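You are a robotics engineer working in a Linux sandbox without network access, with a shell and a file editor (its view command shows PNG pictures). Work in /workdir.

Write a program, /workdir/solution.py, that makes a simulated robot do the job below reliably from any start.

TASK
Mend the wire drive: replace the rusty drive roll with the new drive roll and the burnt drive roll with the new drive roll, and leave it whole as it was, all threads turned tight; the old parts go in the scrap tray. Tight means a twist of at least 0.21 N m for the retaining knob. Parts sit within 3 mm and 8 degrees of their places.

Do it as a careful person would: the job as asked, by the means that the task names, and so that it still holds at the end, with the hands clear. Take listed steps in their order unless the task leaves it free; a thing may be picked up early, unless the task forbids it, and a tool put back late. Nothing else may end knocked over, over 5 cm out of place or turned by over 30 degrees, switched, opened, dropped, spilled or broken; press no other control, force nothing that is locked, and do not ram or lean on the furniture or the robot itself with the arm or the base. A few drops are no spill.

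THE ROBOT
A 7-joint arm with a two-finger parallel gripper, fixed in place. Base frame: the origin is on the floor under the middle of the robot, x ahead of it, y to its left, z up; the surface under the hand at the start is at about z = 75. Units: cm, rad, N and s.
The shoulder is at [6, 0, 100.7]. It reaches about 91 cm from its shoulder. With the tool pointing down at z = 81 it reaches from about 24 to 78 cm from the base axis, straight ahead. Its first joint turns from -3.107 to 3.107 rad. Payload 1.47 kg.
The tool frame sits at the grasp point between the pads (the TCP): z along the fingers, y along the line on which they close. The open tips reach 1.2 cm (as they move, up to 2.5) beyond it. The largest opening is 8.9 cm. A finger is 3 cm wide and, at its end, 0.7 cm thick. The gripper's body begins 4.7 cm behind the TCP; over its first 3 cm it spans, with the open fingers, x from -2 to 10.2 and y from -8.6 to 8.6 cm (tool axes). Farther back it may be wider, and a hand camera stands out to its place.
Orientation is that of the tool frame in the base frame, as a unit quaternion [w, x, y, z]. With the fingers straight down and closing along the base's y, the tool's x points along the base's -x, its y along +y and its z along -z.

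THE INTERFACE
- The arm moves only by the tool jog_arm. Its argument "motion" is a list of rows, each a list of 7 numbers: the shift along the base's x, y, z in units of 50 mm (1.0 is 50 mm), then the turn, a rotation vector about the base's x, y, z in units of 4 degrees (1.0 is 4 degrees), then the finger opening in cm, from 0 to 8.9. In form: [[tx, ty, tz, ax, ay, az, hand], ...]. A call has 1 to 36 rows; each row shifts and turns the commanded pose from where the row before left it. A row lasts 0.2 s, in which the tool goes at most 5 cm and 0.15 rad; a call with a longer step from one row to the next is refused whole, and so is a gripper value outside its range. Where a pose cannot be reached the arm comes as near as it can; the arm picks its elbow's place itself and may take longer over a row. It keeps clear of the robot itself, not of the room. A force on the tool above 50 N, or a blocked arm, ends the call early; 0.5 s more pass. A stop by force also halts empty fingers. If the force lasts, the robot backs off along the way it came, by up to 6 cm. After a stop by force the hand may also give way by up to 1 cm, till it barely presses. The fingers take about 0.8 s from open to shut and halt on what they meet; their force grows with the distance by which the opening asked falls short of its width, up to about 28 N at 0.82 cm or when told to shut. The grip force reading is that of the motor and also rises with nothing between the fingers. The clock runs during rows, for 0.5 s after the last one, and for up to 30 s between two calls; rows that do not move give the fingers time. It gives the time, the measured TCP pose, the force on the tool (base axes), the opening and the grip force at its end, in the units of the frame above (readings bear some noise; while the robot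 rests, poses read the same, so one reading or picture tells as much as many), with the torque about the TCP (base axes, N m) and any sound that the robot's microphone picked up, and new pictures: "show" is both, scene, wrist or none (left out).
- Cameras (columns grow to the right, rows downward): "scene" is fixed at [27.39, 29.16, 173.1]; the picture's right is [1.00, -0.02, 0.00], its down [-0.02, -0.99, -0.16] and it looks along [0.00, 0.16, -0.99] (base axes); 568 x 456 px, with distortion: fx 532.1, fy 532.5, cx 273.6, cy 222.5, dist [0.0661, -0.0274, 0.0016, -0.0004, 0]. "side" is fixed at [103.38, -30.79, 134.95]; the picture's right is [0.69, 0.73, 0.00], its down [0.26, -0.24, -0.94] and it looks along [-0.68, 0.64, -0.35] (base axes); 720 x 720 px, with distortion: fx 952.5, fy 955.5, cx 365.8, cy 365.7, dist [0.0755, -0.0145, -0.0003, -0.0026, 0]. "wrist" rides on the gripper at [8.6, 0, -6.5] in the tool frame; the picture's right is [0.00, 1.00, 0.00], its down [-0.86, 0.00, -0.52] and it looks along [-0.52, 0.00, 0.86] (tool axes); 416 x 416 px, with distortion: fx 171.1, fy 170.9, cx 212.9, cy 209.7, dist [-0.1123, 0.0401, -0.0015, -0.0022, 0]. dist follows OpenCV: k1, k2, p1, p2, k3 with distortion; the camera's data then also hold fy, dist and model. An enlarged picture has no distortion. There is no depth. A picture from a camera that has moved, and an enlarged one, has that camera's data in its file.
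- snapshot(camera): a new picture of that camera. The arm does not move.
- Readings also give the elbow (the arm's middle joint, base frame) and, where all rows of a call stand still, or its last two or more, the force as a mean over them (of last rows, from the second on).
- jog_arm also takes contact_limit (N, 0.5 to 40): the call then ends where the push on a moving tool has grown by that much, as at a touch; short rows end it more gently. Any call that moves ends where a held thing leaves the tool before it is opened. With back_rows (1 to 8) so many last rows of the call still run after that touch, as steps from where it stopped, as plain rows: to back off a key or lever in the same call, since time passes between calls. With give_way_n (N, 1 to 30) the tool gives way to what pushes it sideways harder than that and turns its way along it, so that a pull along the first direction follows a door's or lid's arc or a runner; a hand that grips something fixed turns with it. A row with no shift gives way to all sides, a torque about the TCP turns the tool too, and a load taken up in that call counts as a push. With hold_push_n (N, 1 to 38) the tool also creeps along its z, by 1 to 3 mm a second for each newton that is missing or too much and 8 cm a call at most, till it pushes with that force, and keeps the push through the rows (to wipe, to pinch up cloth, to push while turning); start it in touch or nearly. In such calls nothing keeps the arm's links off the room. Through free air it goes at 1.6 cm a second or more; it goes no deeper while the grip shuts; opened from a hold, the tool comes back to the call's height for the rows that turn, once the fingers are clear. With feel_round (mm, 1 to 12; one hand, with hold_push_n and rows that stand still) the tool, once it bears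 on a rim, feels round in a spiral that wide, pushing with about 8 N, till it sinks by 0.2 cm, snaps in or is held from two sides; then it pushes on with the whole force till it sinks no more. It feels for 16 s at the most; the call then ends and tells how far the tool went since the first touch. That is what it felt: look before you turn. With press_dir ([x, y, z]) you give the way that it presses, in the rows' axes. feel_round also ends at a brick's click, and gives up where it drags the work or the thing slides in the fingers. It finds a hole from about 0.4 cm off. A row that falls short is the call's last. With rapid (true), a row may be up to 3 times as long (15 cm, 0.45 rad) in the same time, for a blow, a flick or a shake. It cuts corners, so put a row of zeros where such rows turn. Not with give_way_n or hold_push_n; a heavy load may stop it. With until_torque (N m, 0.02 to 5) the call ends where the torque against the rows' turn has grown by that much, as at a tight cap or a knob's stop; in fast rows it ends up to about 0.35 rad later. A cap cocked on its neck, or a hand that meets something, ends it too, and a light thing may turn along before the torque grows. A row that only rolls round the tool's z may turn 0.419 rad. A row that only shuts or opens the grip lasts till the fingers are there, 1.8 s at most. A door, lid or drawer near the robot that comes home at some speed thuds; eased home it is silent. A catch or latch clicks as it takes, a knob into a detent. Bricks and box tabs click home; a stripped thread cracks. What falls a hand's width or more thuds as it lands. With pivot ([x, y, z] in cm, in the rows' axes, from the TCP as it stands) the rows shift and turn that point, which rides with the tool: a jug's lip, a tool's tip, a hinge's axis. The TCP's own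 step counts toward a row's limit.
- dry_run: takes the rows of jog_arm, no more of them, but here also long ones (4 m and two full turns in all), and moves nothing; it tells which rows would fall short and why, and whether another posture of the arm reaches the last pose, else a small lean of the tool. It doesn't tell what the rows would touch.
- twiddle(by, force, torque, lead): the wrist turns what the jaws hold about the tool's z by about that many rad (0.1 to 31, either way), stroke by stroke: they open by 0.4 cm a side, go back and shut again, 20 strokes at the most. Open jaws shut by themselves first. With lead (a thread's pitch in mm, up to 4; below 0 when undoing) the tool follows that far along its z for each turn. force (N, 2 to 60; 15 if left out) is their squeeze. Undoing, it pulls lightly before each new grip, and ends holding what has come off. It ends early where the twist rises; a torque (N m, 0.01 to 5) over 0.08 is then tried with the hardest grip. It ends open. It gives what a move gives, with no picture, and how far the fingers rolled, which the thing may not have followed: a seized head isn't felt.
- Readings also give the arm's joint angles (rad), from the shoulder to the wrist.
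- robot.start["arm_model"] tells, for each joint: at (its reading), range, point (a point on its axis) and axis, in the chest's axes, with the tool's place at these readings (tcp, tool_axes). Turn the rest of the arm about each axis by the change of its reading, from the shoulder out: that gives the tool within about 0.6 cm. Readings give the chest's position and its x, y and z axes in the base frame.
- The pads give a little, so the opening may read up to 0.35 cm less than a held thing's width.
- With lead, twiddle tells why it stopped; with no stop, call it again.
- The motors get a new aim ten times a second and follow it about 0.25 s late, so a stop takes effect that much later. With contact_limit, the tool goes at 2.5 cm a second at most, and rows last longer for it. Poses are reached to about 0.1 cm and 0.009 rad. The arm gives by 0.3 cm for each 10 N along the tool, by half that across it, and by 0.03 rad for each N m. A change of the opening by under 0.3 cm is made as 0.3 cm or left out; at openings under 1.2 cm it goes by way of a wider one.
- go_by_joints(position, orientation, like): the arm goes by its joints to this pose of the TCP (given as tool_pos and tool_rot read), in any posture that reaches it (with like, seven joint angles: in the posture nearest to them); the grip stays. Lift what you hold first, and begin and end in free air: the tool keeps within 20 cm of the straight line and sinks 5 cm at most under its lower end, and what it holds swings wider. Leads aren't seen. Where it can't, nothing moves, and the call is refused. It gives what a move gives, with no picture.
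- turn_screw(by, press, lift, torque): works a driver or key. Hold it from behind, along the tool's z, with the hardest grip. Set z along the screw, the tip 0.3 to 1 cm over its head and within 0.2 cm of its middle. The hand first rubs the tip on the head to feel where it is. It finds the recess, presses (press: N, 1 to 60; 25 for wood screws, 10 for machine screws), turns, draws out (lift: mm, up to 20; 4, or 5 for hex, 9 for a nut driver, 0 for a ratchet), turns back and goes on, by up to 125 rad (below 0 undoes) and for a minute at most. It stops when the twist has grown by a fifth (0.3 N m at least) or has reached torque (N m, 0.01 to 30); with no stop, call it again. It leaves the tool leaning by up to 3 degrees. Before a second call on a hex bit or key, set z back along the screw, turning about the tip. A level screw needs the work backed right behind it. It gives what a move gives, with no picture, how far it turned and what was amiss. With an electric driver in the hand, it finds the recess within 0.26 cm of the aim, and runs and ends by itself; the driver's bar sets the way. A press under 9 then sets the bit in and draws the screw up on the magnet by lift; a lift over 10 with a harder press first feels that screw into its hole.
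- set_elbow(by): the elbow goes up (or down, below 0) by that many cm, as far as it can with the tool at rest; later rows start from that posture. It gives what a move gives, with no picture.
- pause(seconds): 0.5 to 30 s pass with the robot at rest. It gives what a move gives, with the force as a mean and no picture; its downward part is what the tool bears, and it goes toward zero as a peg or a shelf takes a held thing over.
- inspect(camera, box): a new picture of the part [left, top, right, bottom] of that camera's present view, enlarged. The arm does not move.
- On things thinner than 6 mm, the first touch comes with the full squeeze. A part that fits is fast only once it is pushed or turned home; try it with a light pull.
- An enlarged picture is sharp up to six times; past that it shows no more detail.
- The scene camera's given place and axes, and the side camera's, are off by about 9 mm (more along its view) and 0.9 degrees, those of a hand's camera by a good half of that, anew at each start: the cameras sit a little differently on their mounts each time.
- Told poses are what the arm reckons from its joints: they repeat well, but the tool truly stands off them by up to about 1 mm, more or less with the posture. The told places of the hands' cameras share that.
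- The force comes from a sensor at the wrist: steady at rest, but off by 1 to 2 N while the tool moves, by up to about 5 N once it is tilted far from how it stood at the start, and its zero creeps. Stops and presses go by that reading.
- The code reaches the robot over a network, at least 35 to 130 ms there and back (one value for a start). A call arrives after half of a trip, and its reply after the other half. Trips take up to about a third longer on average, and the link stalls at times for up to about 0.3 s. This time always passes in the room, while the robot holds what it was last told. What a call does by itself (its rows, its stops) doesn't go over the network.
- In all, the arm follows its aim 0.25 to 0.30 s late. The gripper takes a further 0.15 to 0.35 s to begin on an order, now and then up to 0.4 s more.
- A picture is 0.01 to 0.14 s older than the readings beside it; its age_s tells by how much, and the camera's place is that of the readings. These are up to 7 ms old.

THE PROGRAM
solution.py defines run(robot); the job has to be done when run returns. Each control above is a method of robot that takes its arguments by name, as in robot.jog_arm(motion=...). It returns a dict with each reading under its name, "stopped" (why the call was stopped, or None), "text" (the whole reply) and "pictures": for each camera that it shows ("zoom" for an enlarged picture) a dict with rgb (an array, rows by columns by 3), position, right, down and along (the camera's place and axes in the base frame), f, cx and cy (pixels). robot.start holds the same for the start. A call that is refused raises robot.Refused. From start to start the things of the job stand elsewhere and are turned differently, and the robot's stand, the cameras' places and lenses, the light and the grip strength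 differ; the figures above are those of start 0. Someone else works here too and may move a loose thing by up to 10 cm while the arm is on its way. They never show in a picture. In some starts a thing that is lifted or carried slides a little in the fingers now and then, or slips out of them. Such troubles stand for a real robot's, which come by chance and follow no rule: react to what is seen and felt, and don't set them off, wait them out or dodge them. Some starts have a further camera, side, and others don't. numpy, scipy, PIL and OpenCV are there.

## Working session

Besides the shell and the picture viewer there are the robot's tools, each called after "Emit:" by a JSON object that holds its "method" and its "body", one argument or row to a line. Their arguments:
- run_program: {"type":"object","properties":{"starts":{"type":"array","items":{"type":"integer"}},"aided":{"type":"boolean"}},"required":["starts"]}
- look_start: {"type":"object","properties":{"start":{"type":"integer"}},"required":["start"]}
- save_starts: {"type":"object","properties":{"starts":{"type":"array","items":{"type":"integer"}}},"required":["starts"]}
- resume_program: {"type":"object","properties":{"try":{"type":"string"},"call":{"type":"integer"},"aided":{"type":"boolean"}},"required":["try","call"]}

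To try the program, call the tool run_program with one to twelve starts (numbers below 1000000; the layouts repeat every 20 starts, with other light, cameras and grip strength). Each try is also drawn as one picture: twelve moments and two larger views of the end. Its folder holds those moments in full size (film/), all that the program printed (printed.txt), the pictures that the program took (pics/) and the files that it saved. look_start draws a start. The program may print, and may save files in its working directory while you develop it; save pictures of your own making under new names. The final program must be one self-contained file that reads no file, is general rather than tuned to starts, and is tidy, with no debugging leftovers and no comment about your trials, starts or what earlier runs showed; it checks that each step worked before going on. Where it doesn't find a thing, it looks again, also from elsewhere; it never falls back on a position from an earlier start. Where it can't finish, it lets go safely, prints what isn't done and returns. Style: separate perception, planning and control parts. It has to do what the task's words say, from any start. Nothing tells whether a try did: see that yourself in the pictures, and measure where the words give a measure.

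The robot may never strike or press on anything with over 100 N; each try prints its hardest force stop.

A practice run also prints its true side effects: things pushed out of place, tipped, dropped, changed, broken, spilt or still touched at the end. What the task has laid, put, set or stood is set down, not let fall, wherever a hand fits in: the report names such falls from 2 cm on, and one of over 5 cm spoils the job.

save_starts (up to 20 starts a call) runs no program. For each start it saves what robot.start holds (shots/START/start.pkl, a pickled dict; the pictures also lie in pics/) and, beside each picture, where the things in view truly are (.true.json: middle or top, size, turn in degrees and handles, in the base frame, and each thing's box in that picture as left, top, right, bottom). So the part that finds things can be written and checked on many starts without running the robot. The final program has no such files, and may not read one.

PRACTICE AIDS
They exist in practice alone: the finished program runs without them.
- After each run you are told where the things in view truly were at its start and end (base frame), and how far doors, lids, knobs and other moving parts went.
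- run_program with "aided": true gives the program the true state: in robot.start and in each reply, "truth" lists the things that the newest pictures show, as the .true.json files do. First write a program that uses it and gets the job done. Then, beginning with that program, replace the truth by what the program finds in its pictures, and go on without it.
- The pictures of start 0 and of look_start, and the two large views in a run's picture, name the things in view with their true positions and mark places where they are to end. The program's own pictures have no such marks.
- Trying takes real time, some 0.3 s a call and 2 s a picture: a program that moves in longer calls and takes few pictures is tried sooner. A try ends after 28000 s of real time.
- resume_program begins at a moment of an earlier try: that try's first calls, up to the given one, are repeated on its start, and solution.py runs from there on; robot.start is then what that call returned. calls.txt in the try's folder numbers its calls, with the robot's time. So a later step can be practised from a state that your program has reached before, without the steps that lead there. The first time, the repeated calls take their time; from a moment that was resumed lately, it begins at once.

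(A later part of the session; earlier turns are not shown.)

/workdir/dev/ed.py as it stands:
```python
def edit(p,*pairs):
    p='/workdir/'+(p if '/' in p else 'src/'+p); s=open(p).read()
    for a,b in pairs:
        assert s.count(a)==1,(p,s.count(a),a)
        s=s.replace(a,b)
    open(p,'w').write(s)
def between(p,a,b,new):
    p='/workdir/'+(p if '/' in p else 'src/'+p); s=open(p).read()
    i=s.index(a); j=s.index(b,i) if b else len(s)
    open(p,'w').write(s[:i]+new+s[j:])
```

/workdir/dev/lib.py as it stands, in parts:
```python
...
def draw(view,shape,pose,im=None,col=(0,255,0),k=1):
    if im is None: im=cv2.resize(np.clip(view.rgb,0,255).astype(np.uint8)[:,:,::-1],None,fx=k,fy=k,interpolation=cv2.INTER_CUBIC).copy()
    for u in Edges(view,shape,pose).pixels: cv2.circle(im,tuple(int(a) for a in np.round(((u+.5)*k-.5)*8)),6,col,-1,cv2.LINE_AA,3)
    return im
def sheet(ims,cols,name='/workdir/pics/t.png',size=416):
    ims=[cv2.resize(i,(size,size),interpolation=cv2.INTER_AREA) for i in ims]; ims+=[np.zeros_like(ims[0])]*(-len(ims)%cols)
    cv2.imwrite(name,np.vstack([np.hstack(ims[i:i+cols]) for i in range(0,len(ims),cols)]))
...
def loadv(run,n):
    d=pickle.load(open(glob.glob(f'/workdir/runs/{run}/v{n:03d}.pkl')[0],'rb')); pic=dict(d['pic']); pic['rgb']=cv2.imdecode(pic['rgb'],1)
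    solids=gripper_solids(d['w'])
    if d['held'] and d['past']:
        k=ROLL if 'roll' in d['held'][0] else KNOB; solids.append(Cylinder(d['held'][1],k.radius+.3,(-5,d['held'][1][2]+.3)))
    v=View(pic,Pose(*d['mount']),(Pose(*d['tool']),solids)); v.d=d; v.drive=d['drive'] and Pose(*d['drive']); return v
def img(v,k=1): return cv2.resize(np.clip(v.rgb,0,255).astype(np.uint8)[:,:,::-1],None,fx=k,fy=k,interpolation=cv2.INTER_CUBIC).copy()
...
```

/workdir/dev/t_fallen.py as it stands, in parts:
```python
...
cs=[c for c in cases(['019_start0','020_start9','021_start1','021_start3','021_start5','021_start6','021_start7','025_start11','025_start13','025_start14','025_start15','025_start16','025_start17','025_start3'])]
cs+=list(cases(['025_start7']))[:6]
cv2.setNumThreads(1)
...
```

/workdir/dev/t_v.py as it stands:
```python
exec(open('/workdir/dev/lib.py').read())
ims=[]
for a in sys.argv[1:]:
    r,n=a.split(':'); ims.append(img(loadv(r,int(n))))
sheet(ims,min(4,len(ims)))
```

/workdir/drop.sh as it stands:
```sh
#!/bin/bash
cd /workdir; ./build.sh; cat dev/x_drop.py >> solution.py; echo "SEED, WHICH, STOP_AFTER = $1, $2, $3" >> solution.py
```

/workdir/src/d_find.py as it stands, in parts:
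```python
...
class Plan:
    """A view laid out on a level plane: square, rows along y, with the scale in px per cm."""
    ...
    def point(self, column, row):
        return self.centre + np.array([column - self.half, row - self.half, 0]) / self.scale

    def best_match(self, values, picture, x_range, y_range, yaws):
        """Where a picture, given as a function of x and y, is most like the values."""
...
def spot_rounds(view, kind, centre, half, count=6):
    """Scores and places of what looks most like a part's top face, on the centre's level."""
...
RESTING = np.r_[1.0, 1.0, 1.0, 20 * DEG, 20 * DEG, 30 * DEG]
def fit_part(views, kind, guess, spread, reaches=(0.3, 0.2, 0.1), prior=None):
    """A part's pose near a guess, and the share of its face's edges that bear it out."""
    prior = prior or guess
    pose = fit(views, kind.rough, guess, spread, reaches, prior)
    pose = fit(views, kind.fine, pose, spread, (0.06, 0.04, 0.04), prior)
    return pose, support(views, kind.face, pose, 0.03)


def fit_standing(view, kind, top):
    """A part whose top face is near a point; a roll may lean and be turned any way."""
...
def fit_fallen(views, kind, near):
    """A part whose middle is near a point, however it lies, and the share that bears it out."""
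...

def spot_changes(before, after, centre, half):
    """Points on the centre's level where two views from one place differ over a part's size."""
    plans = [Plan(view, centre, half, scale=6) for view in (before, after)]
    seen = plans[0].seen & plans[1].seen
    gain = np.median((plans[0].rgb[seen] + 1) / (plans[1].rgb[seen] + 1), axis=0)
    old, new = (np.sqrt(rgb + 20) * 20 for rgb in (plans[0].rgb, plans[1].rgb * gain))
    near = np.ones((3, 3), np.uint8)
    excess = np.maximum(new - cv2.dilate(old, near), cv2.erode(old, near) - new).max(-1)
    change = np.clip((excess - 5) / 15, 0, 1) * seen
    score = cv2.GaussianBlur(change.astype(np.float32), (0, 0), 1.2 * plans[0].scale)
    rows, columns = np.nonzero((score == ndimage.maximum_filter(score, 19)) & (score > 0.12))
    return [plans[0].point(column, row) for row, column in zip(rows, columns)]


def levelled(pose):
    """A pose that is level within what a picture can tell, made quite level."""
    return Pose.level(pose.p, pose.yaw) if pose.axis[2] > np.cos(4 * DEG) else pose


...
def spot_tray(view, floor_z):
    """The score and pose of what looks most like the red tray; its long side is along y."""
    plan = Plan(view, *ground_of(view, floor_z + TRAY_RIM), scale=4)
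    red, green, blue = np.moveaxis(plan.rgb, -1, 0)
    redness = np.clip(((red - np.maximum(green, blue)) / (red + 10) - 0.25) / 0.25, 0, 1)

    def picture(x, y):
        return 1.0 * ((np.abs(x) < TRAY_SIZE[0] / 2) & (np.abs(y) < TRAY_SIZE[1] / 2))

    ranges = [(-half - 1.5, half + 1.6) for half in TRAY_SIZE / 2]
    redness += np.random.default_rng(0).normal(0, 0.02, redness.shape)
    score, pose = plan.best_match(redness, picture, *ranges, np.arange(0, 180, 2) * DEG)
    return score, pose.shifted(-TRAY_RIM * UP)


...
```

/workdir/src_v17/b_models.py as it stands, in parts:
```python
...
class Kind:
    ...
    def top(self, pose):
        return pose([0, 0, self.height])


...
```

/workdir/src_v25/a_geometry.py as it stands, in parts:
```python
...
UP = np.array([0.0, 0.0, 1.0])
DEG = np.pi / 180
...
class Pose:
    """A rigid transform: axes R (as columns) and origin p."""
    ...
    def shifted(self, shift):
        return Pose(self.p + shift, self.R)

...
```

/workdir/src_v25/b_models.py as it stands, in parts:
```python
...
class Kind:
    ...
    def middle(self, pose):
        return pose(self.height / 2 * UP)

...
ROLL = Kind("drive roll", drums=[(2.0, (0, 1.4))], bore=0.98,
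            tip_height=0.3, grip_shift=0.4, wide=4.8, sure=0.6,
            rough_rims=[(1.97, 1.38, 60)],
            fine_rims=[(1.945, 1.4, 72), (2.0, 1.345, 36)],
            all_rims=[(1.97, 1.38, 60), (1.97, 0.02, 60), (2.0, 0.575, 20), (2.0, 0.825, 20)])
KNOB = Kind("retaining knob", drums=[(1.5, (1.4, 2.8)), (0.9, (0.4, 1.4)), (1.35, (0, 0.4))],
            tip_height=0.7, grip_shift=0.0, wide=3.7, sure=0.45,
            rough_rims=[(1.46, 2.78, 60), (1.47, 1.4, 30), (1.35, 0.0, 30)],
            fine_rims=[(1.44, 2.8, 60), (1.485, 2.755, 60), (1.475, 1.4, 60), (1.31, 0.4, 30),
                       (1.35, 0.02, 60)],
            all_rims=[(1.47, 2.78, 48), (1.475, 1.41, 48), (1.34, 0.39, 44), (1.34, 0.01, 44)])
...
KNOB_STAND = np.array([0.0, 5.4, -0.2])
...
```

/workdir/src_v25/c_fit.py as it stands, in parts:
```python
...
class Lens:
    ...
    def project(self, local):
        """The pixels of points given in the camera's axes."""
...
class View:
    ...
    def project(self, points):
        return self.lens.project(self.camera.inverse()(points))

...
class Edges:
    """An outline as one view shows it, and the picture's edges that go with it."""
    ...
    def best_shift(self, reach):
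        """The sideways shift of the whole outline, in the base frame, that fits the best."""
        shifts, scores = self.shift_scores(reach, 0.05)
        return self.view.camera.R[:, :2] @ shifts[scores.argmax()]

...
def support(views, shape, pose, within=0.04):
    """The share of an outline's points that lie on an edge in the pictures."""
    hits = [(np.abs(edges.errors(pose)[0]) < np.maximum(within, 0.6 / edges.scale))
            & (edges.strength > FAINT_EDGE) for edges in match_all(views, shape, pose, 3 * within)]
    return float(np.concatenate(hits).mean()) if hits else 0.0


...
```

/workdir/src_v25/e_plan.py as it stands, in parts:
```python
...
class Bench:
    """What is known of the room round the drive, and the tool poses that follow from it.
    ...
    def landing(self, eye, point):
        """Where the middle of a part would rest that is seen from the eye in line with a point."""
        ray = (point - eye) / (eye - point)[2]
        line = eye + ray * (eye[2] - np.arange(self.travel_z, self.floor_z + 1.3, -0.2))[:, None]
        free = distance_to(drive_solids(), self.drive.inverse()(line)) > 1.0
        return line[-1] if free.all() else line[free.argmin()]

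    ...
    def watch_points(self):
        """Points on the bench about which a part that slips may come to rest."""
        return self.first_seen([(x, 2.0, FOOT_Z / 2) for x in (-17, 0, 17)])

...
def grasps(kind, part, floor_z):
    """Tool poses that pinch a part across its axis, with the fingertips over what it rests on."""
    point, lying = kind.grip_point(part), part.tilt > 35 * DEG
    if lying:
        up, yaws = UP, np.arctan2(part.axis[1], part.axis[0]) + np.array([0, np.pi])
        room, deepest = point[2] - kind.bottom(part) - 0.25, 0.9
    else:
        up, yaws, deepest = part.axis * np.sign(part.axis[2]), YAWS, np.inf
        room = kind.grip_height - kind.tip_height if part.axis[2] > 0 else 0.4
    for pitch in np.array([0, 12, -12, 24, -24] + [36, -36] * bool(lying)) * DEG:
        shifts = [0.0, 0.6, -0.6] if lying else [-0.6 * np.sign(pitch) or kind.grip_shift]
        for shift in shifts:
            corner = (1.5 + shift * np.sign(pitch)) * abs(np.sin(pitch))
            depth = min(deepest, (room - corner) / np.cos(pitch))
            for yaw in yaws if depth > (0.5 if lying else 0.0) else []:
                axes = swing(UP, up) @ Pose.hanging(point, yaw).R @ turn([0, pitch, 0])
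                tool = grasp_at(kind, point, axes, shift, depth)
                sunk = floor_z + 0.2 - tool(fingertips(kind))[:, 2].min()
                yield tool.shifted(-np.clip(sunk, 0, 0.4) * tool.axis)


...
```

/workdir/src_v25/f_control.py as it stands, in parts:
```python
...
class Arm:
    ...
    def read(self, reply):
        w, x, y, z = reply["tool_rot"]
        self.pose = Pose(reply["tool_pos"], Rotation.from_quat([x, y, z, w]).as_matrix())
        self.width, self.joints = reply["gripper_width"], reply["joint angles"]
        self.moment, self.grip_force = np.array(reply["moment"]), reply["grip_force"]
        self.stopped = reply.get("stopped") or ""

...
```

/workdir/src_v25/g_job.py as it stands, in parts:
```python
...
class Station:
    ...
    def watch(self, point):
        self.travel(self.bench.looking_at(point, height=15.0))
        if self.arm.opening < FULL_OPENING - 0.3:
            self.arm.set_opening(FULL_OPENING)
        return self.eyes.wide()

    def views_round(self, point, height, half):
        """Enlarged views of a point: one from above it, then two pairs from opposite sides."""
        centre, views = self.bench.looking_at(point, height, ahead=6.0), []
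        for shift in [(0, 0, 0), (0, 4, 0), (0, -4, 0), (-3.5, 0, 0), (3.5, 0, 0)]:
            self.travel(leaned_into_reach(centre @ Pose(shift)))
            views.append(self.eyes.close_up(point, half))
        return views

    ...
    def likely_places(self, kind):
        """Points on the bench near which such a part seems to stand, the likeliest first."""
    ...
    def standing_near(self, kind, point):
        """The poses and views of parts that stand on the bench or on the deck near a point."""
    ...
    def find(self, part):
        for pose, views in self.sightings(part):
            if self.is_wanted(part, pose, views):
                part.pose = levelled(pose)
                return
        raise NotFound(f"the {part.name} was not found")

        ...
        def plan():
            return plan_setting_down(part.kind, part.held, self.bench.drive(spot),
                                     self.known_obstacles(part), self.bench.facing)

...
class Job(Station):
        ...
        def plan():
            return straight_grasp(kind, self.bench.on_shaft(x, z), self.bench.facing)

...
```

```bash
cd /workdir; cat > /tmp/t.py <<'EOF'
exec(open('/workdir/dev/lib.py').read())
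import re
ims=[]
for r in sorted(glob.glob('runs/024_*'))+sorted(glob.glob('runs/020_*')):
    r=r[5:]; L=open(f'runs/{r}/log.txt').read()
    for m in re.finditer(r'> find retaining knob.*?spot_rounds v(\d+).*?fit_fallen v\d+ \[(\S+) (\S+) (\S+)',L,re.S):
        n=int(m[1]); p=np.array([float(m[i]) for i in (2,3,4)])
        v=loadv(r,n); z=v.drive.p[2]+KNOB_STAND[2]+KNOB.height
        sp=spot_rounds(v,KNOB,np.r_[p[:2],z],8,3); top=min(sp,key=lambda s:np.linalg.norm((s[1]-p)[:2]))
        for k in (1,2):
            w=loadv(r,n+k)
            if np.linalg.norm(w.project(top[1])-w.lens.size/2)<60: break
        pose,s=fit_standing(w,KNOB,top[1])
        lv=fit_part([w],KNOB,Pose(top[1]-2.8*UP).shifted(Edges(w,KNOB.rough,Pose(top[1]-2.8*UP)).best_shift(1.0)),RESTING*[1,1,.05,.05,.05,1])
        print(r,n,p,round(top[0],2),top[1].round(2),'->',pose.p.round(2),round(pose.tilt/DEG,1),round(s,2),'| level',lv[0].p.round(2),round(lv[1],2),round(support([w],KNOB.fine,lv[0]),2))
        if len(ims)<8: ims.append(draw(w,KNOB.fine,pose) if len(ims)%2 else img(w))
sheet(ims,4)
EOF
python3 /tmp/t.py
```

```text
024_start11 49 [26.55 62.66 80.68] 0.83 [26.55 62.78 83.37] -> [26.64 62.74 80.78] 0.2 0.75 | level [26.62 62.67 80.65] 0.43 0.6
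024_start11 98 [26.51 62.75 80.67] 0.82 [26.64 62.88 83.35] -> [26.61 62.78 80.76] 1.1 0.77 | level [26.6  62.77 80.62] 0.5 0.62
024_start13 44 [26.53 62.55 80.7 ] 0.8 [26.4  62.68 83.36] -> [26.47 62.69 80.79] 0.5 0.82 | level [26.49 62.62 80.61] 0.42 0.67
024_start13 93 [26.48 62.53 80.63] 0.8 [26.48 62.66 83.38] -> [26.42 62.7  80.79] 1.3 0.75 | level [26.48 62.61 80.63] 0.42 0.68
024_start14 54 [31.69 57.66 80.8 ] 0.82 [31.69 57.78 83.49] -> [31.68 57.78 80.97] 0.9 0.82 | level [31.67 57.68 80.77] 0.48 0.66
024_start14 98 [31.73 57.62 80.8 ] 0.81 [31.6  57.74 83.48] -> [31.63 57.82 81.02] 1.9 0.83 | level [31.65 57.67 80.76] 0.38 0.67
024_start15 49 [16.54 62.73 80.67] 0.78 [16.54 62.86 83.37] -> [16.48 62.91 80.82] 0.8 0.67 | level [16.49 62.82 80.63] 0.38 0.58
024_start15 98 [16.55 62.55 80.67] 0.79 [16.42 62.68 83.36] -> [16.45 62.72 80.82] 0.7 0.62 | level [16.46 62.61 80.62] 0.33 0.58
024_start16 42 [31.45 52.67 80.61] 0.84 [31.45 52.67 83.3 ] -> [31.56 52.61 80.68] 2.4 0.75 | level [31.5  52.62 80.53] 0.4 0.59
024_start16 91 [31.39 52.62 80.59] 0.84 [31.52 52.62 83.33] -> [31.52 52.56 80.68] 2.4 0.78 | level [31.45 52.58 80.53] 0.42 0.59
024_start17 44 [31.43 57.61 80.65] 0.8 [31.43 57.74 83.37] -> [31.52 57.65 80.77] 1.3 0.78 | level [31.51 57.63 80.62] 0.42 0.63
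024_start17 96 [31.53 57.5  80.65] 0.81 [31.4  57.62 83.35] -> [31.43 57.56 80.73] 1.5 0.8 | level [31.48 57.53 80.6 ] 0.4 0.63
024_start3 49 [26.5  62.71 80.65] 0.81 [26.62 62.84 83.32] -> [26.58 62.77 80.71] 1.7 0.77 | level [26.55 62.76 80.55] 0.35 0.61
024_start3 98 [26.65 62.75 80.64] 0.81 [26.52 62.88 83.29] -> [26.56 62.78 80.72] 1.2 0.77 | level [26.57 62.75 80.55] 0.38 0.64
024_start7 49 [31.57 52.52 80.68] 0.83 [31.44 52.77 83.35] -> [31.46 52.63 80.74] 1.9 0.78 | level [31.49 52.65 80.63] 0.43 0.64
024_start7 98 [31.37 52.76 80.65] 0.84 [31.37 52.76 83.36] -> [31.47 52.73 80.71] 1.8 0.75 | level [31.43 52.72 80.56] 0.42 0.6
020_start0 42 [26.7  57.47 80.69] 0.82 [26.7  57.6  83.36] -> [26.67 57.66 80.67] 2.1 0.38 | level [26.66 57.54 80.61] 0.33 0.61
020_start0 91 [26.63 57.5  80.71] 0.82 [26.63 57.62 83.35] -> [26.58 57.66 80.81] 1.0 0.78 | level [26.59 57.54 80.6 ] 0.38 0.61
020_start10 42 [21.43 57.66 80.73] 0.8 [21.43 57.66 83.36] -> [21.46 57.62 80.8 ] 1.1 0.75 | level [21.47 57.6  80.61] 0.38 0.58
020_start10 91 [21.55 57.56 80.72] 0.81 [21.42 57.68 83.37] -> [21.47 57.65 80.75] 1.1 0.73 | level [21.47 57.63 80.6 ] 0.37 0.61
020_start12 42 [48.84 25.44 80.66] 0.81 [48.84 25.44 83.37] -> [48.77 25.46 80.72] 1.2 0.73 | level [48.76 25.45 80.59] 0.4 0.64
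020_start12 91 [48.89 25.55 80.66] 0.81 [48.89 25.55 83.32] -> [48.88 25.58 80.72] 1.1 0.73 | level [48.86 25.58 80.55] 0.35 0.59
020_start9 50 [31.4  57.6  80.82] 0.81 [31.4 57.6 83.5] -> [31.47 57.69 80.92] 0.7 0.63 | level [31.46 57.6  80.73] 0.33 0.57
020_start9 99 [31.36 57.62 80.81] 0.81 [31.36 57.62 83.49] -> [31.41 57.72 80.92] 0.7 0.65 | level [31.41 57.61 80.71] 0.33 0.58
```

View /workdir/pics/t.png

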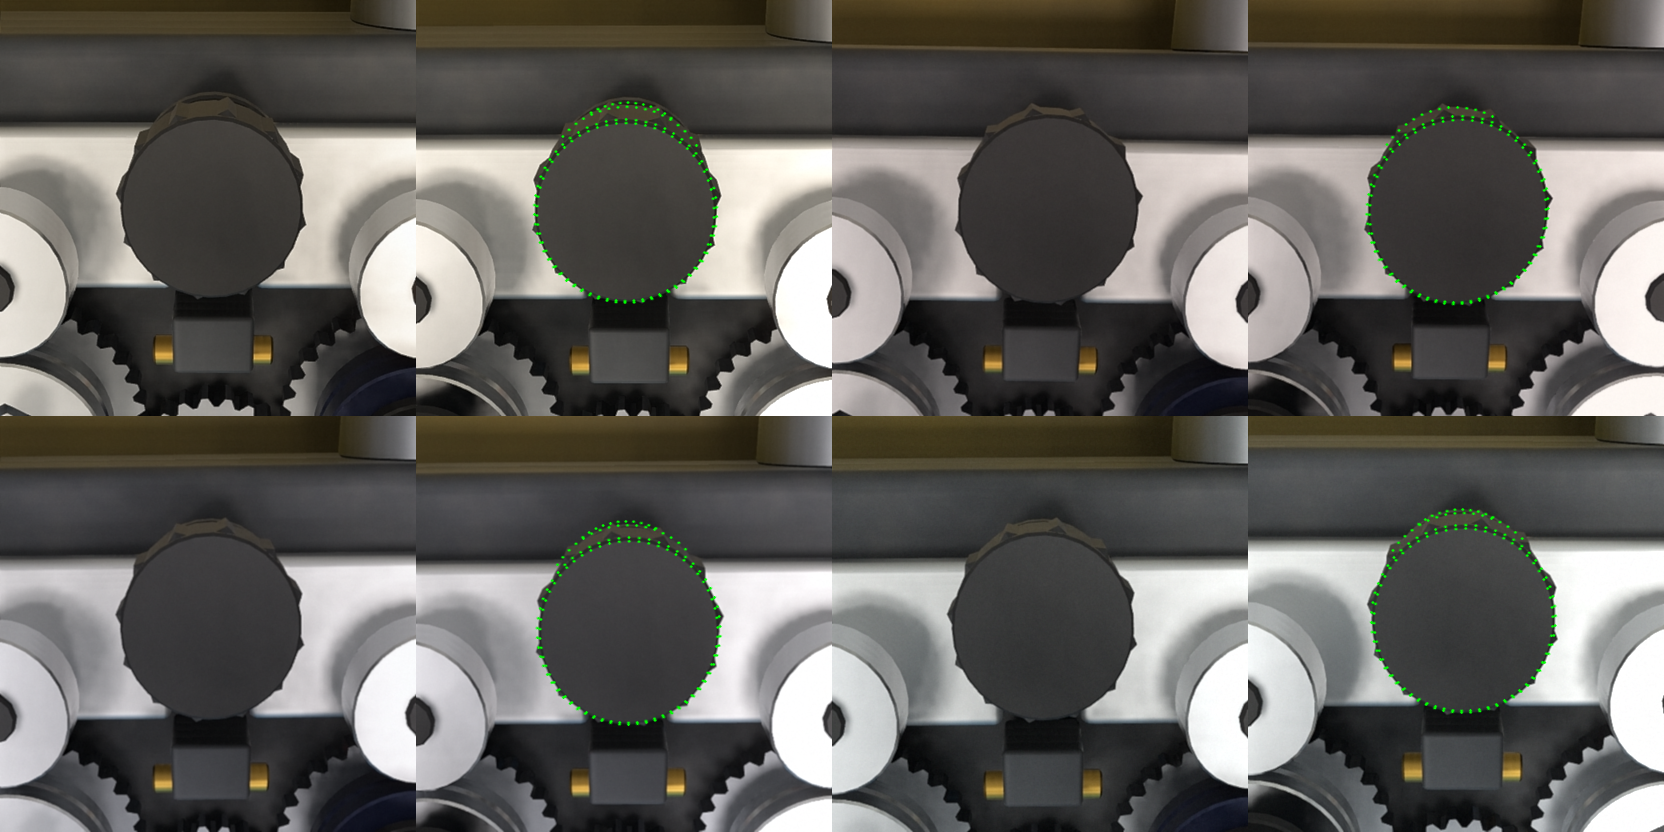

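```bash
cd /workdir; cat > /tmp/e1.py <<'EOF'
exec(open('/workdir/dev/ed.py').read())
between('g_job.py','    def fallen_near','    def is_wanted','''    def lying_at(self, kind, place):
        """The pose and views of a part whose middle is at about a place, however it lies."""
        views = self.views_round(place, height=10.0, half=4.5)
        pose, share = fit_fallen(views, kind, place)
        if share > kind.sure:
            yield pose, views

    def fallen_near(self, kind, point):
        """The poses and views of parts that lie where the bench no longer looks as it did."""
        def distance(place):
            return np.linalg.norm((place - point)[:2])

        watched = zip(self.bench.watch_points(), self.first_views)
        for centre, before in sorted(watched, key=lambda pair: distance(pair[0])):
            now = self.watch(centre)
            places = [self.bench.landing(now.camera.p, spot)
                      for spot in spot_changes(before, now, centre, 14)]
            for place in sorted(filter(self.bench.allows, places), key=distance)[:8]:
                yield from self.lying_at(kind, place)

    def sightings(self, part):
        """Poses and views of parts of its kind, from the likeliest place to the least likely."""
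        kind, last = part.kind, part.pose
        if last and kind is KNOB and not part.fallen:
            yield from self.lying_at(kind, kind.middle(last))
        if last:
            for search in (self.standing_near, self.fallen_near)[::-1 if part.fallen else 1]:
                yield from search(kind, last.p)
        for place in self.likely_places(kind) if kind is ROLL else []:
            yield from self.standing_near(kind, place)
        if not last:
            yield from self.fallen_near(kind, self.bench.drive.p)

''')
EOF
python3 /tmp/e1.py; ./drop.sh 1 "[2,3]" '("scrap_roll","mount_roll")'
```

```text
2047 solution.py
```

Emit:
{"method": "run_program", "body": {
  "starts": [7,9,10,12,18,19]
}}

```text
start 7: the program ran to its end; ended at 1103 s after 515 calls; force stops 0; side effects: wd worn was dropped, not set down; picture: runs/026_start7/film.png
truly, at the start (base frame, cm): new drive roll middle [14.5, 37.0, 75.3], turned -66.0 degrees; new drive roll middle [17.5, 54.9, 75.7], turned 91.0 degrees; retaining knob middle [27.3, 47.3, 83.6], turned 0.0 degrees; retaining knob middle [35.7, 47.3, 83.6], turned 0.0 degrees; rusty drive roll middle [27.3, 47.3, 81.5], turned 0.0 degrees; burnt drive roll middle [35.7, 47.3, 81.5], turned 0.0 degrees; scrap tray top [49.1, 51.0, 75.4], turned 0.0 degrees
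truly, at the end (base frame, cm): new drive roll middle [14.5, 37.0, 75.3], turned -66.0 degrees; new drive roll middle [17.5, 54.9, 75.7], turned 91.0 degrees; retaining knob middle [31.5, 52.7, 82.1], turned -20.0 degrees; retaining knob middle [35.7, 47.3, 83.6], turned 0.0 degrees; rusty drive roll middle [42.2, 46.3, 77.0], turned -90.0 degrees; burnt drive roll middle [35.7, 47.3, 81.5], turned 0.0 degrees; scrap tray top [50.0, 51.0, 75.4], turned 4.0 degrees; wire drive middle [31.5, 51.5, 79.8], turned 0.0 degrees; scrap tray middle [50.0, 51.0, 76.2], turned 4.0 degrees; red float middle [8.3, 48.5, 75.9], turned 0.0 degrees; red valve knob middle [5.2, 43.0, 75.9], turned 0.0 degrees; tube cover middle [7.5, 59.0, 80.1], turned 0.0 degrees; hose tail middle [4.3, 53.0, 77.5], turned 0.0 degrees; wire drive leaflet middle [33.5, 74.2, 87.3], turned 0.0 degrees; bracket top middle [64.2, 39.5, 76.3], turned 90.0 degrees; bracket web middle [64.2, 54.0, 78.1], turned 90.0 degrees
dropping rusty drive roll [12.49 -0.75 5.82 y-0.0 t0.0]
the rusty drive roll slipped out of the fingers; trying again
the rusty drive roll was not found; trying again
the rusty drive roll was not found; trying again
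Stopped: the rusty drive roll was not found. Not done: replacing the rusty drive roll, replacing the burnt drive roll, the last look at the scrap tray.
 clock 1102.6

start 9: the program ran to its end; ended at 642 s after 242 calls; force stops 0; side effects: none; picture: runs/026_start9/film.png
truly, at the start (base frame, cm): new drive roll middle [15.7, 45.1, 75.7], turned 5.0 degrees; new drive roll middle [14.4, 55.9, 75.7], turned 90.0 degrees; retaining knob middle [27.3, 52.3, 83.6], turned 0.0 degrees; retaining knob middle [35.7, 52.3, 83.6], turned 0.0 degrees; rusty drive roll middle [27.3, 52.3, 81.5], turned 0.0 degrees; burnt drive roll middle [35.7, 52.3, 81.5], turned 0.0 degrees; scrap tray top [49.1, 56.0, 75.4], turned 0.0 degrees; red valve knob middle [5.2, 48.0, 75.9], turned 0.0 degrees; red float middle [8.3, 53.5, 75.9], turned 0.0 degrees; hose tail middle [4.3, 58.0, 77.5], turned 0.0 degrees; flow meter block middle [-10.0, 53.0, 78.3], turned 0.0 degrees; tube cover middle [7.5, 64.0, 80.1], turned 0.0 degrees; flow tube middle [1.0, 64.8, 79.2], turned 0.0 degrees; wire drive middle [31.5, 56.5, 79.8], turned 0.0 degrees; pressure gauge middle [-10.0, 64.5, 77.5], turned 0.0 degrees
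truly, at the end (base frame, cm): new drive roll middle [27.3, 52.3, 81.5], turned 60.0 degrees; new drive roll middle [14.4, 55.9, 75.7], turned 90.0 degrees; retaining knob middle [31.6, 57.7, 82.1], turned 20.0 degrees; retaining knob middle [35.7, 52.3, 83.6], turned 0.0 degrees; rusty drive roll middle [48.8, 59.0, 76.1], turned -70.0 degrees; burnt drive roll middle [35.7, 52.3, 81.5], turned 0.0 degrees; scrap tray top [49.1, 56.0, 75.4], turned 0.0 degrees; wire drive middle [31.5, 56.5, 79.8], turned 0.0 degrees; scrap tray middle [49.1, 56.0, 76.2], turned 0.0 degrees; red float middle [8.3, 53.5, 75.9], turned 0.0 degrees; red valve knob middle [5.2, 48.0, 75.9], turned 0.0 degrees; tube cover middle [7.5, 64.0, 80.1], turned 0.0 degrees; hose tail middle [4.3, 58.0, 77.5], turned 0.0 degrees; wire drive leaflet middle [33.5, 79.2, 87.3], turned 0.0 degrees; bracket top middle [64.2, 44.5, 76.3], turned 90.0 degrees; bracket web middle [64.2, 59.0, 78.1], turned 90.0 degrees
dropping new drive roll [-6.45 -1.19 5.68 y98.3 t0.2]
the new drive roll slipped out of the fingers; trying again
the new drive roll needs a new grip; trying again
RECOVERED
 clock 641.7

start 10: the program ran to its end; ended at 390 s after 104 calls; force stops 0; side effects: none; picture: runs/026_start10/film.png
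truly, at the start (base frame, cm): new drive roll middle [13.0, 42.2, 75.3], turned -82.0 degrees; new drive roll middle [1.4, 46.6, 75.7], turned 58.0 degrees; retaining knob middle [17.3, 52.3, 83.6], turned 0.0 degrees; retaining knob middle [25.7, 52.3, 83.6], turned 0.0 degrees; rusty drive roll middle [17.3, 52.3, 81.5], turned 0.0 degrees; burnt drive roll middle [25.7, 52.3, 81.5], turned 0.0 degrees; scrap tray top [39.1, 56.0, 75.4], turned 0.0 degrees; bracket top middle [54.2, 44.5, 76.3], turned 90.0 degrees; scrap tray middle [39.1, 56.0, 76.2], turned 0.0 degrees; bracket foot middle [63.2, 48.5, 76.3], turned 90.0 degrees; bracket web middle [54.2, 59.0, 78.1], turned 90.0 degrees; wire drive middle [21.5, 56.5, 79.8], turned 0.0 degrees
truly, at the end (base frame, cm): new drive roll middle [13.0, 42.2, 75.3], turned -82.0 degrees; new drive roll middle [1.4, 46.6, 75.7], turned 58.0 degrees; retaining knob middle [21.5, 57.7, 82.1], turned -20.0 degrees; retaining knob middle [25.7, 52.3, 83.6], turned 0.0 degrees; rusty drive roll middle [39.2, 59.1, 76.1], turned 92.0 degrees; burnt drive roll middle [25.7, 52.3, 81.5], turned 0.0 degrees; scrap tray top [39.1, 56.0, 75.4], turned 0.0 degrees; wire drive middle [21.5, 56.5, 79.8], turned 0.0 degrees; scrap tray middle [39.1, 56.0, 76.2], turned 0.0 degrees; red float middle [-1.7, 53.5, 75.9], turned 0.0 degrees; red valve knob middle [-4.8, 48.0, 75.9], turned 0.0 degrees; tube cover middle [-2.5, 64.0, 80.1], turned 0.0 degrees; hose tail middle [-5.7, 58.0, 77.5], turned 0.0 degrees; wire drive leaflet middle [23.5, 79.2, 87.3], turned 0.0 degrees; bracket top middle [54.2, 44.5, 76.3], turned 90.0 degrees; bracket web middle [54.2, 59.0, 78.1], turned 90.0 degrees
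dropping rusty drive roll [2.91 -0.25 5.88 y0.2 t0.0]
the rusty drive roll slipped out of the fingers; trying again
RECOVERED
 clock 390.3

start 12: the program ran to its end; ended at 1268 s after 641 calls; force stops 0; side effects: wd worn on the floor; wd worn was dropped, not set down; picture: runs/026_start12/film.png
truly, at the start (base frame, cm): new drive roll middle [25.7, 31.3, 75.5], turned -52.0 degrees; new drive roll middle [35.9, 37.8, 75.7], turned -119.0 degrees; retaining knob middle [42.1, 24.7, 83.6], turned -45.0 degrees; retaining knob middle [48.1, 18.8, 83.6], turned -45.0 degrees; rusty drive roll middle [42.1, 24.7, 81.5], turned -45.0 degrees; burnt drive roll middle [48.1, 18.8, 81.5], turned -45.0 degrees; scrap tray top [60.2, 11.9, 75.4], turned -45.0 degrees; wire drive middle [48.1, 24.7, 79.8], turned -45.0 degrees; scrap tray middle [60.2, 11.9, 76.2], turned -45.0 degrees; wire drive leaflet middle [65.5, 39.1, 87.3], turned -46.0 degrees; bracket web middle [73.0, 3.4, 78.1], turned 45.0 degrees; bracket top middle [62.7, -6.9, 76.3], turned 45.0 degrees; red float middle [29.6, 39.0, 75.9], turned -45.0 degrees; tube cover middle [36.4, 47.0, 80.1], turned -45.0 degrees; red valve knob middle [23.5, 37.3, 75.9], turned -45.0 degrees; hose tail middle [29.9, 45.0, 77.5], turned -45.0 degrees
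truly, at the end (base frame, cm): new drive roll middle [25.7, 31.3, 75.5], turned -52.0 degrees; new drive roll middle [35.9, 37.8, 75.7], turned -119.0 degrees; retaining knob middle [48.9, 25.7, 82.1], turned 160.0 degrees; retaining knob middle [48.1, 18.8, 83.6], turned -45.0 degrees; rusty drive roll middle [-135.2, -229.0, 0.7], turned -78.0 degrees; burnt drive roll middle [48.1, 18.8, 81.5], turned -45.0 degrees; scrap tray top [60.4, 11.8, 75.4], turned -43.0 degrees; wire drive middle [48.1, 24.7, 79.8], turned -45.0 degrees; scrap tray middle [60.4, 11.8, 76.2], turned -43.0 degrees; red float middle [29.6, 39.0, 75.9], turned -45.0 degrees; red valve knob middle [23.5, 37.3, 75.9], turned -45.0 degrees; tube cover middle [36.4, 47.0, 80.1], turned -45.0 degrees; hose tail middle [29.9, 45.0, 77.5], turned -45.0 degrees; wire drive leaflet middle [65.5, 39.1, 87.3], turned -46.0 degrees; bracket top middle [62.7, -6.9, 76.3], turned 45.0 degrees; bracket web middle [73.0, 3.4, 78.1], turned 45.0 degrees
dropping rusty drive roll [5.45 -0.43 5.76 y0.0 t0.2]
the rusty drive roll slipped out of the fingers; trying again
the rusty drive roll was not found; trying again
the rusty drive roll was not found; trying again
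Stopped: the rusty drive roll was not found. Not done: replacing the rusty drive roll, replacing the burnt drive roll, the last look at the scrap tray.
 clock 1267.6

start 18: the program ran to its end; ended at 399 s after 113 calls; force stops 0; side effects: none; picture: runs/026_start18/film.png
truly, at the start (base frame, cm): new drive roll middle [21.4, 41.8, 75.2], turned -165.0 degrees; new drive roll middle [14.4, 46.2, 75.7], turned -84.0 degrees; retaining knob middle [27.3, 52.3, 83.6], turned 0.0 degrees; retaining knob middle [35.7, 52.3, 83.6], turned 0.0 degrees; rusty drive roll middle [27.3, 52.3, 81.5], turned 0.0 degrees; burnt drive roll middle [35.7, 52.3, 81.5], turned 0.0 degrees; scrap tray top [49.1, 56.0, 75.4], turned 0.0 degrees; flow meter block middle [-10.0, 53.0, 78.3], turned 0.0 degrees; red valve knob middle [5.2, 48.0, 75.9], turned 0.0 degrees; hose tail middle [4.3, 58.0, 77.5], turned 0.0 degrees; red float middle [8.3, 53.5, 75.9], turned 0.0 degrees; pressure gauge middle [-10.0, 64.5, 77.5], turned 0.0 degrees; sintered filter middle [-16.2, 62.0, 75.9], turned 0.0 degrees; flow tube middle [1.0, 64.8, 79.2], turned 0.0 degrees; tube cover middle [7.5, 64.0, 80.1], turned 0.0 degrees; flow tube middle [-21.0, 64.8, 79.2], turned 0.0 degrees
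truly, at the end (base frame, cm): new drive roll middle [21.4, 41.8, 75.2], turned -165.0 degrees; new drive roll middle [14.4, 46.2, 75.7], turned -84.0 degrees; retaining knob middle [31.6, 57.7, 82.1], turned -19.0 degrees; retaining knob middle [35.7, 52.3, 83.6], turned 0.0 degrees; rusty drive roll middle [48.8, 59.0, 76.1], turned -56.0 degrees; burnt drive roll middle [35.7, 52.3, 81.5], turned 0.0 degrees; scrap tray top [49.1, 56.0, 75.4], turned 0.0 degrees; wire drive middle [31.5, 56.5, 79.8], turned 0.0 degrees; scrap tray middle [49.1, 56.0, 76.2], turned 0.0 degrees; red float middle [8.3, 53.5, 75.9], turned 0.0 degrees; red valve knob middle [5.2, 48.0, 75.9], turned 0.0 degrees; tube cover middle [7.5, 64.0, 80.1], turned 0.0 degrees; hose tail middle [4.3, 58.0, 77.5], turned 0.0 degrees; wire drive leaflet middle [33.5, 79.2, 87.3], turned 0.0 degrees; bracket top middle [64.2, 44.5, 76.3], turned 90.0 degrees; bracket web middle [64.2, 59.0, 78.1], turned 90.0 degrees
dropping rusty drive roll [17.28 -0.73 5.92 y0.2 t0.1]
the rusty drive roll slipped out of the fingers; trying again
RECOVERED
 clock 399.0

start 19: the program ran to its end; ended at 407 s after 119 calls; force stops 0; side effects: none; picture: runs/026_start19/film.png
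truly, at the start (base frame, cm): new drive roll middle [11.3, 60.5, 75.7], turned 10.0 degrees; new drive roll middle [12.4, 70.5, 75.7], turned -75.0 degrees; retaining knob middle [22.3, 62.3, 83.6], turned 0.0 degrees; retaining knob middle [30.7, 62.3, 83.6], turned 0.0 degrees; rusty drive roll middle [22.3, 62.3, 81.5], turned 0.0 degrees; burnt drive roll middle [30.7, 62.3, 81.5], turned 0.0 degrees; scrap tray top [44.1, 66.0, 75.4], turned 0.0 degrees; red valve knob middle [0.2, 58.0, 75.9], turned 0.0 degrees; red float middle [3.3, 63.5, 75.9], turned 0.0 degrees; hose tail middle [-0.7, 68.0, 77.5], turned 0.0 degrees; flow meter block middle [-15.0, 63.0, 78.3], turned 0.0 degrees; wire drive middle [26.5, 66.5, 79.8], turned 0.0 degrees; tube cover middle [2.5, 74.0, 80.1], turned 0.0 degrees
truly, at the end (base frame, cm): new drive roll middle [22.3, 62.3, 81.5], turned -120.0 degrees; new drive roll middle [12.4, 70.5, 75.7], turned -75.0 degrees; retaining knob middle [34.5, 58.8, 81.4], turned 33.0 degrees; retaining knob middle [30.7, 62.3, 83.6], turned 0.0 degrees; rusty drive roll middle [43.9, 69.2, 76.1], turned -80.0 degrees; burnt drive roll middle [30.7, 62.3, 81.5], turned 0.0 degrees; scrap tray top [44.1, 66.0, 75.4], turned 0.0 degrees; wire drive middle [26.5, 66.5, 79.8], turned 0.0 degrees; scrap tray middle [44.1, 66.0, 76.2], turned 0.0 degrees; red float middle [3.3, 63.5, 75.9], turned 0.0 degrees; red valve knob middle [0.2, 58.0, 75.9], turned 0.0 degrees; tube cover middle [2.5, 74.0, 80.1], turned 0.0 degrees; hose tail middle [-0.7, 68.0, 77.5], turned 0.0 degrees; wire drive leaflet middle [28.5, 89.2, 87.3], turned 0.0 degrees; bracket top middle [59.2, 54.5, 76.3], turned 90.0 degrees; bracket web middle [59.2, 69.0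, 78.1], turned 90.0 degrees
RECOVERED
 clock 407.1
```

```bash
cd /workdir; grep -E "DROP|fallen|spot_changes|> |roll_state|fit_standing" runs/026_start7/log.txt | cut -c1-200 | sed -n 1,50p
```

```text
   0.0 > survey
  35.3 > look_at_tray
  35.3 > take_off_knob retaining knob -4.2
 241.7 > park retaining knob 
 249.6 > lower retaining knob 
 263.8 > scrap_roll rusty drive roll -4.2
 283.6 > look_at_tray
 288.8 DROP rusty drive roll [43.90 46.61 86.51 y0.1 t0.1]
 290.9 > scrap_roll rusty drive roll -4.2
 290.9 > look_at_tray
 292.3 > find rusty drive roll
 295.7    spot_changes v21 (v10) (46.2,47.5) (53.6,47.5) 0.1s
 305.1    fallen? drive roll v22 [46.08, 47.16, 76.41]
 305.1    fit_fallen v26 [47.14 47.35 76.21 y34.5 t89.1] 0.29 12.8s
 327.3    fallen? drive roll v27 [53.91, 47.16, 76.41]
 327.3    fit_fallen v31 [53.23 45.13 76.53 y-34.7 t84.6] 0.34 14.0s
 344.6    spot_changes v32 (v9) (26.4,46.0) (45.4,47.5) (24.7,51.2) (38.2,51.5) (33.6,52.2) (30.1,53.0) (44.2,55.5) 0.2s
 354.8    fallen? drive roll v33 [46.34, 47.11, 76.41]
 354.8    fit_fallen v37 [46.99 48.77 76.13 y28.7 t88.3] 0.34 12.6s
 376.8    fallen? drive roll v38 [39.74, 54.63, 85.01]
 376.8    fit_fallen v42 [38.14 54.81 87.25 y-35.3 t78.8] 0.27 11.9s
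 398.0    fallen? drive roll v43 [36.52, 51.89, 83.01]
 398.0    fit_fallen v47 [36.56 53.73 84.27 y-5.3 t85.7] 0.30 9.8s
 416.9    fallen? drive roll v48 [33.2, 52.31, 81.41]
 416.9    fit_fallen v52 [34.79 53.52 80.79 y28.3 t83.7] 0.28 9.3s
 435.5    fallen? drive roll v53 [30.32, 53.0, 81.41]
 435.5    fit_fallen v57 [28.44 55.09 82.04 y5.1 t82.6] 0.24 9.2s
 454.2    fallen? drive roll v58 [27.35, 47.31, 81.61]
 454.2    fit_fallen v62 [28.51 47.07 79.80 y6.3 t46.9] 0.24 10.0s
 473.0    fallen? drive roll v63 [26.46, 51.64, 83.01]
 473.0    fit_fallen v67 [26.34 53.61 82.52 y-8.6 t87.2] 0.32 9.5s
 484.9    spot_changes v68 (v8) (28.4,46.8) 0.1s
 494.7    fallen? drive roll v69 [25.8, 47.93, 81.61]
 494.7    fit_fallen v73 [24.01 50.34 81.56 y2.1 t87.4] 0.29 9.8s
 512.3    fit_standing v76 [17.38 54.88 74.92 y31.2 t0.1] 1.00 0.1s
 512.3    roll_state v76 new[1.02 1.   0.98] 0.0s
 512.3    fit_standing v77 [18.12 55.78 79.60 y25.1 t28.5] 0.34 0.9s
 516.4    fit_standing v79 [14.44 37.25 74.50 y-7.3 t18.6] 1.00 0.0s
 516.4    roll_state v79 new[1. 1. 1.] 0.0s
 516.4    fit_standing v80 [12.16 35.29 81.17 y6.7 t21.2] 0.40 0.9s
 521.5    fit_standing v83 [14.43 37.22 74.49 y-7.3 t18.5] 1.00 0.0s
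 521.5    roll_state v83 new[0.99 1.01 1.  ] 0.0s
 521.5    fit_standing v84 [12.30 35.59 81.23 y7.1 t20.8] 0.40 0.9s
 535.2    fit_standing v89 [17.40 54.88 74.94 y31.3 t0.3] 1.00 0.1s
 535.2    roll_state v89 new[1.01 1.   0.98] 0.0s
 535.2    fit_standing v90 [18.21 55.77 79.57 y24.9 t27.6] 0.33 0.9s
 547.2    fit_standing v94 [17.41 54.90 74.92 y31.2 t0.3] 1.00 0.1s
 547.2    roll_state v94 new[1.02 1.   0.98] 0.0s
 547.2    fit_standing v95 [18.15 55.84 79.57 y28.0 t27.9] 0.33 0.9s
 551.3    fit_standing v97 [14.41 37.25 74.53 y-7.3 t18.6] 1.00 0.0s
```

```bash
cd /workdir; python3 dev/t_v.py 026_start7:10 026_start7:21 026_start7:9 026_start7:32 026_start7:22 026_start7:23 026_start7:24 026_start7:8
```

```text
(no output)
```

View /workdir/pics/t.png

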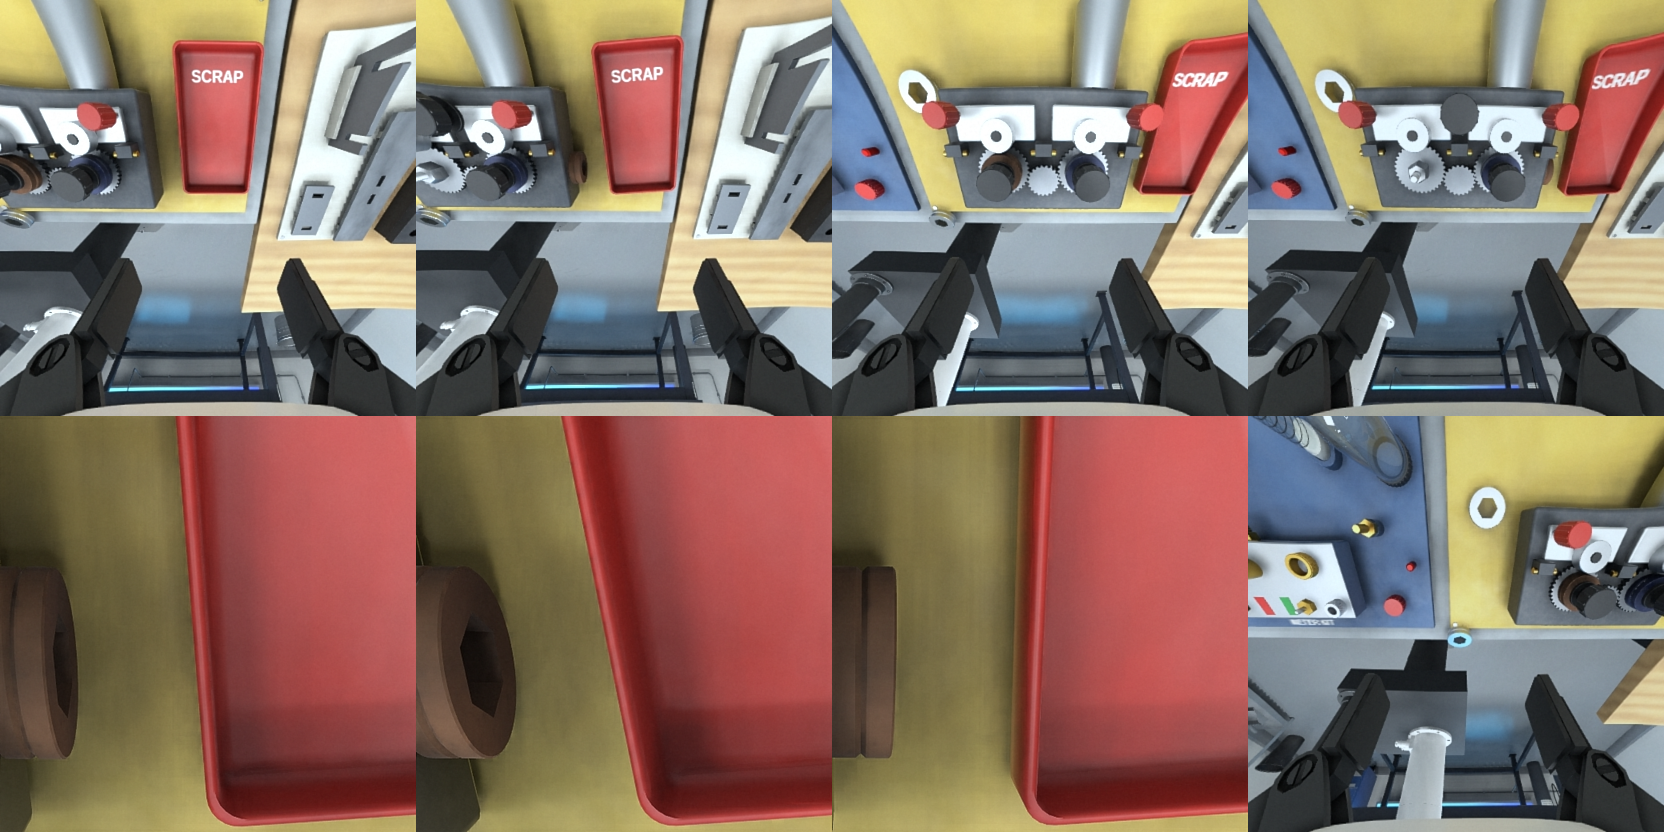

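```bash
cd /workdir; cat > /tmp/e1.py <<'EOF'
exec(open('/workdir/dev/ed.py').read())
between('d_find.py','def spot_changes','def levelled','''def redness(rgb):
    """How far colours are those of the scrap tray, from 0 to 1."""
    red, green, blue = np.moveaxis(rgb, -1, 0)
    return np.clip(((red - np.maximum(green, blue)) / (red + 10) - 0.25) / 0.25, 0, 1)


def spot_changes(before, after, centre, half):
    """Points on the centre's level that cover where two views from one place differ."""
    plans = [Plan(view, centre, half, scale=6) for view in (before, after)]
    seen = plans[0].seen & plans[1].seen
    gain = np.median((plans[0].rgb[seen] + 1) / (plans[1].rgb[seen] + 1), axis=0)
    old, new = (np.sqrt(rgb + 20) * 20 for rgb in (plans[0].rgb, plans[1].rgb * gain))
    near = np.ones((3, 3), np.uint8)
    excess = np.maximum(new - cv2.dilate(old, near), cv2.erode(old, near) - new).max(-1)
    change = np.clip((excess - 5) / 15, 0, 1) * (seen & (redness(plans[1].rgb) < 0.9))
    spots = []
    while len(spots) < 24:
        score = cv2.GaussianBlur(change.astype(np.float32), (0, 0), 1.2 * plans[0].scale)
        _, most, _, (column, row) = cv2.minMaxLoc(score)
        if most < 0.12:
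            break
        spots.append(plans[0].point(column, row))
        change[np.linalg.norm(plans[0].points - spots[-1], axis=-1) < 2.4] = 0
    return spots


''')
edit('d_find.py',('''    red, green, blue = np.moveaxis(plan.rgb, -1, 0)
    redness = np.clip(((red - np.maximum(green, blue)) / (red + 10) - 0.25) / 0.25, 0, 1)

''','''
'''),('''    redness += np.random.default_rng(0).normal(0, 0.02, redness.shape)
    score, pose = plan.best_match(redness, picture,''','''    values = redness(plan.rgb) + np.random.default_rng(0).normal(0, 0.02, plan.seen.shape)
    score, pose = plan.best_match(values, picture,'''))
edit('e_plan.py',("[0.0, 0.6, -0.6] if lying else","[0.0, 0.6, -0.6, 1.0, -1.0][:5 if kind.bore else 3] if lying else"))
EOF
python3 /tmp/e1.py; cat > dev/t_chg2.py <<'EOF'
exec(open('/workdir/dev/lib.py').read())
import re
known={'026_start7':(42.2,46.3,77.0),'025_start7':(42.75,46.5,76.9)}
for r in sorted(glob.glob('runs/019_start0')+glob.glob('runs/020_start9')+glob.glob('runs/021_start[13567]')+glob.glob('runs/02[56]_*')):
    r=r[5:]; L=open(f'runs/{r}/log.txt').read()
    i=L.find('slipped out')
    if i<0: continue
    m=re.search(r'spot_changes v(\d+) \(v(\d+)\)(.*)',L[i:])
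    if not m: continue
    true=known.get(r)
    if not true:
        for f in re.finditer(r'fit_fallen v\d+ \[(\S+) (\S+) (\S+) y\S+ t(\S+)\] (\S+)',L[i:]):
            if float(f[5])>.6: true=tuple(float(f[k]) for k in (1,2,3)); break
    if not true: continue
    now,bef=loadv(r,int(m[1])),loadv(r,int(m[2])); b=Bench(bef.drive)
    c=min(b.watch_points(),key=lambda p:np.linalg.norm((p-bef.camera.p)[:2]))
    pl=[b.landing(now.camera.p,s) for s in spot_changes(bef,now,c,14)]
    print(r,true,'old n',m[3].count('('),'new n',len(pl),'gaps',sorted(round(float(np.abs((p-true)[:2]).max()),1) for p in pl)[:4])
EOF
python3 dev/t_chg2.py
```

```text
019_start0 (29.21, 50.18, 82.11) old n 2 new n 5 gaps [1.5, 2.1, 2.7, 7.1]
020_start9 (27.27, 52.21, 80.93) old n 2 new n 5 gaps [0.4, 1.3, 2.1, 5.3]
021_start1 (43.01, 68.3, 75.36) old n 1 new n 1 gaps [0.2]
021_start3 (48.14, 56.54, 76.56) old n 12 new n 6 gaps [0.3, 3.6, 7.8, 8.5]
021_start5 (30.61, 55.79, 80.8) old n 15 new n 7 gaps [0.2, 1.7, 3.0, 3.5]
021_start6 (38.8, 21.17, 81.83) old n 5 new n 7 gaps [0.9, 1.3, 3.9, 4.6]
021_start7 (44.17, 46.38, 76.44) old n 13 new n 10 gaps [1.1, 2.1, 2.6, 3.3]
025_start11 (11.44, 65.52, 74.84) old n 3 new n 3 gaps [0.2, 4.9, 9.8]
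025_start13 (35.7, 56.3, 79.96) old n 1 new n 3 gaps [0.2, 1.9, 2.5]
025_start14 (23.48, 48.52, 80.06) old n 11 new n 11 gaps [0.2, 1.7, 2.5, 2.6]
025_start15 (29.63, 56.41, 76.56) old n 3 new n 4 gaps [1.1, 2.3, 5.0, 9.2]
025_start16 (5.76, 47.36, 74.87) old n 3 new n 4 gaps [0.3, 2.8, 7.1, 20.3]
025_start17 (27.34, 52.22, 81.56) old n 18 new n 14 gaps [0.3, 1.8, 2.0, 2.4]
025_start3 (46.81, 56.55, 75.32) old n 4 new n 5 gaps [0.3, 2.7, 6.5, 7.2]
025_start7 (42.75, 46.5, 76.9) old n 6 new n 4 gaps [0.4, 1.0, 3.9, 4.7]
026_start10 (20.07, 50.23, 80.72) old n 3 new n 8 gaps [0.3, 1.6, 1.9, 3.0]
026_start12 (25.52, 31.3, 74.8) old n 3 new n 7 gaps [14.2, 16.6, 19.3, 21.9]
026_start18 (48.78, 51.49, 75.3) old n 3 new n 5 gaps [0.1, 2.7, 2.8, 5.6]
026_start7 (42.2, 46.3, 77.0) old n 2 new n 8 gaps [0.2, 1.2, 3.9, 5.3]
026_start9 (10.82, 49.09, 74.84) old n 4 new n 7 gaps [5.7, 10.6, 14.9, 16.5]
```

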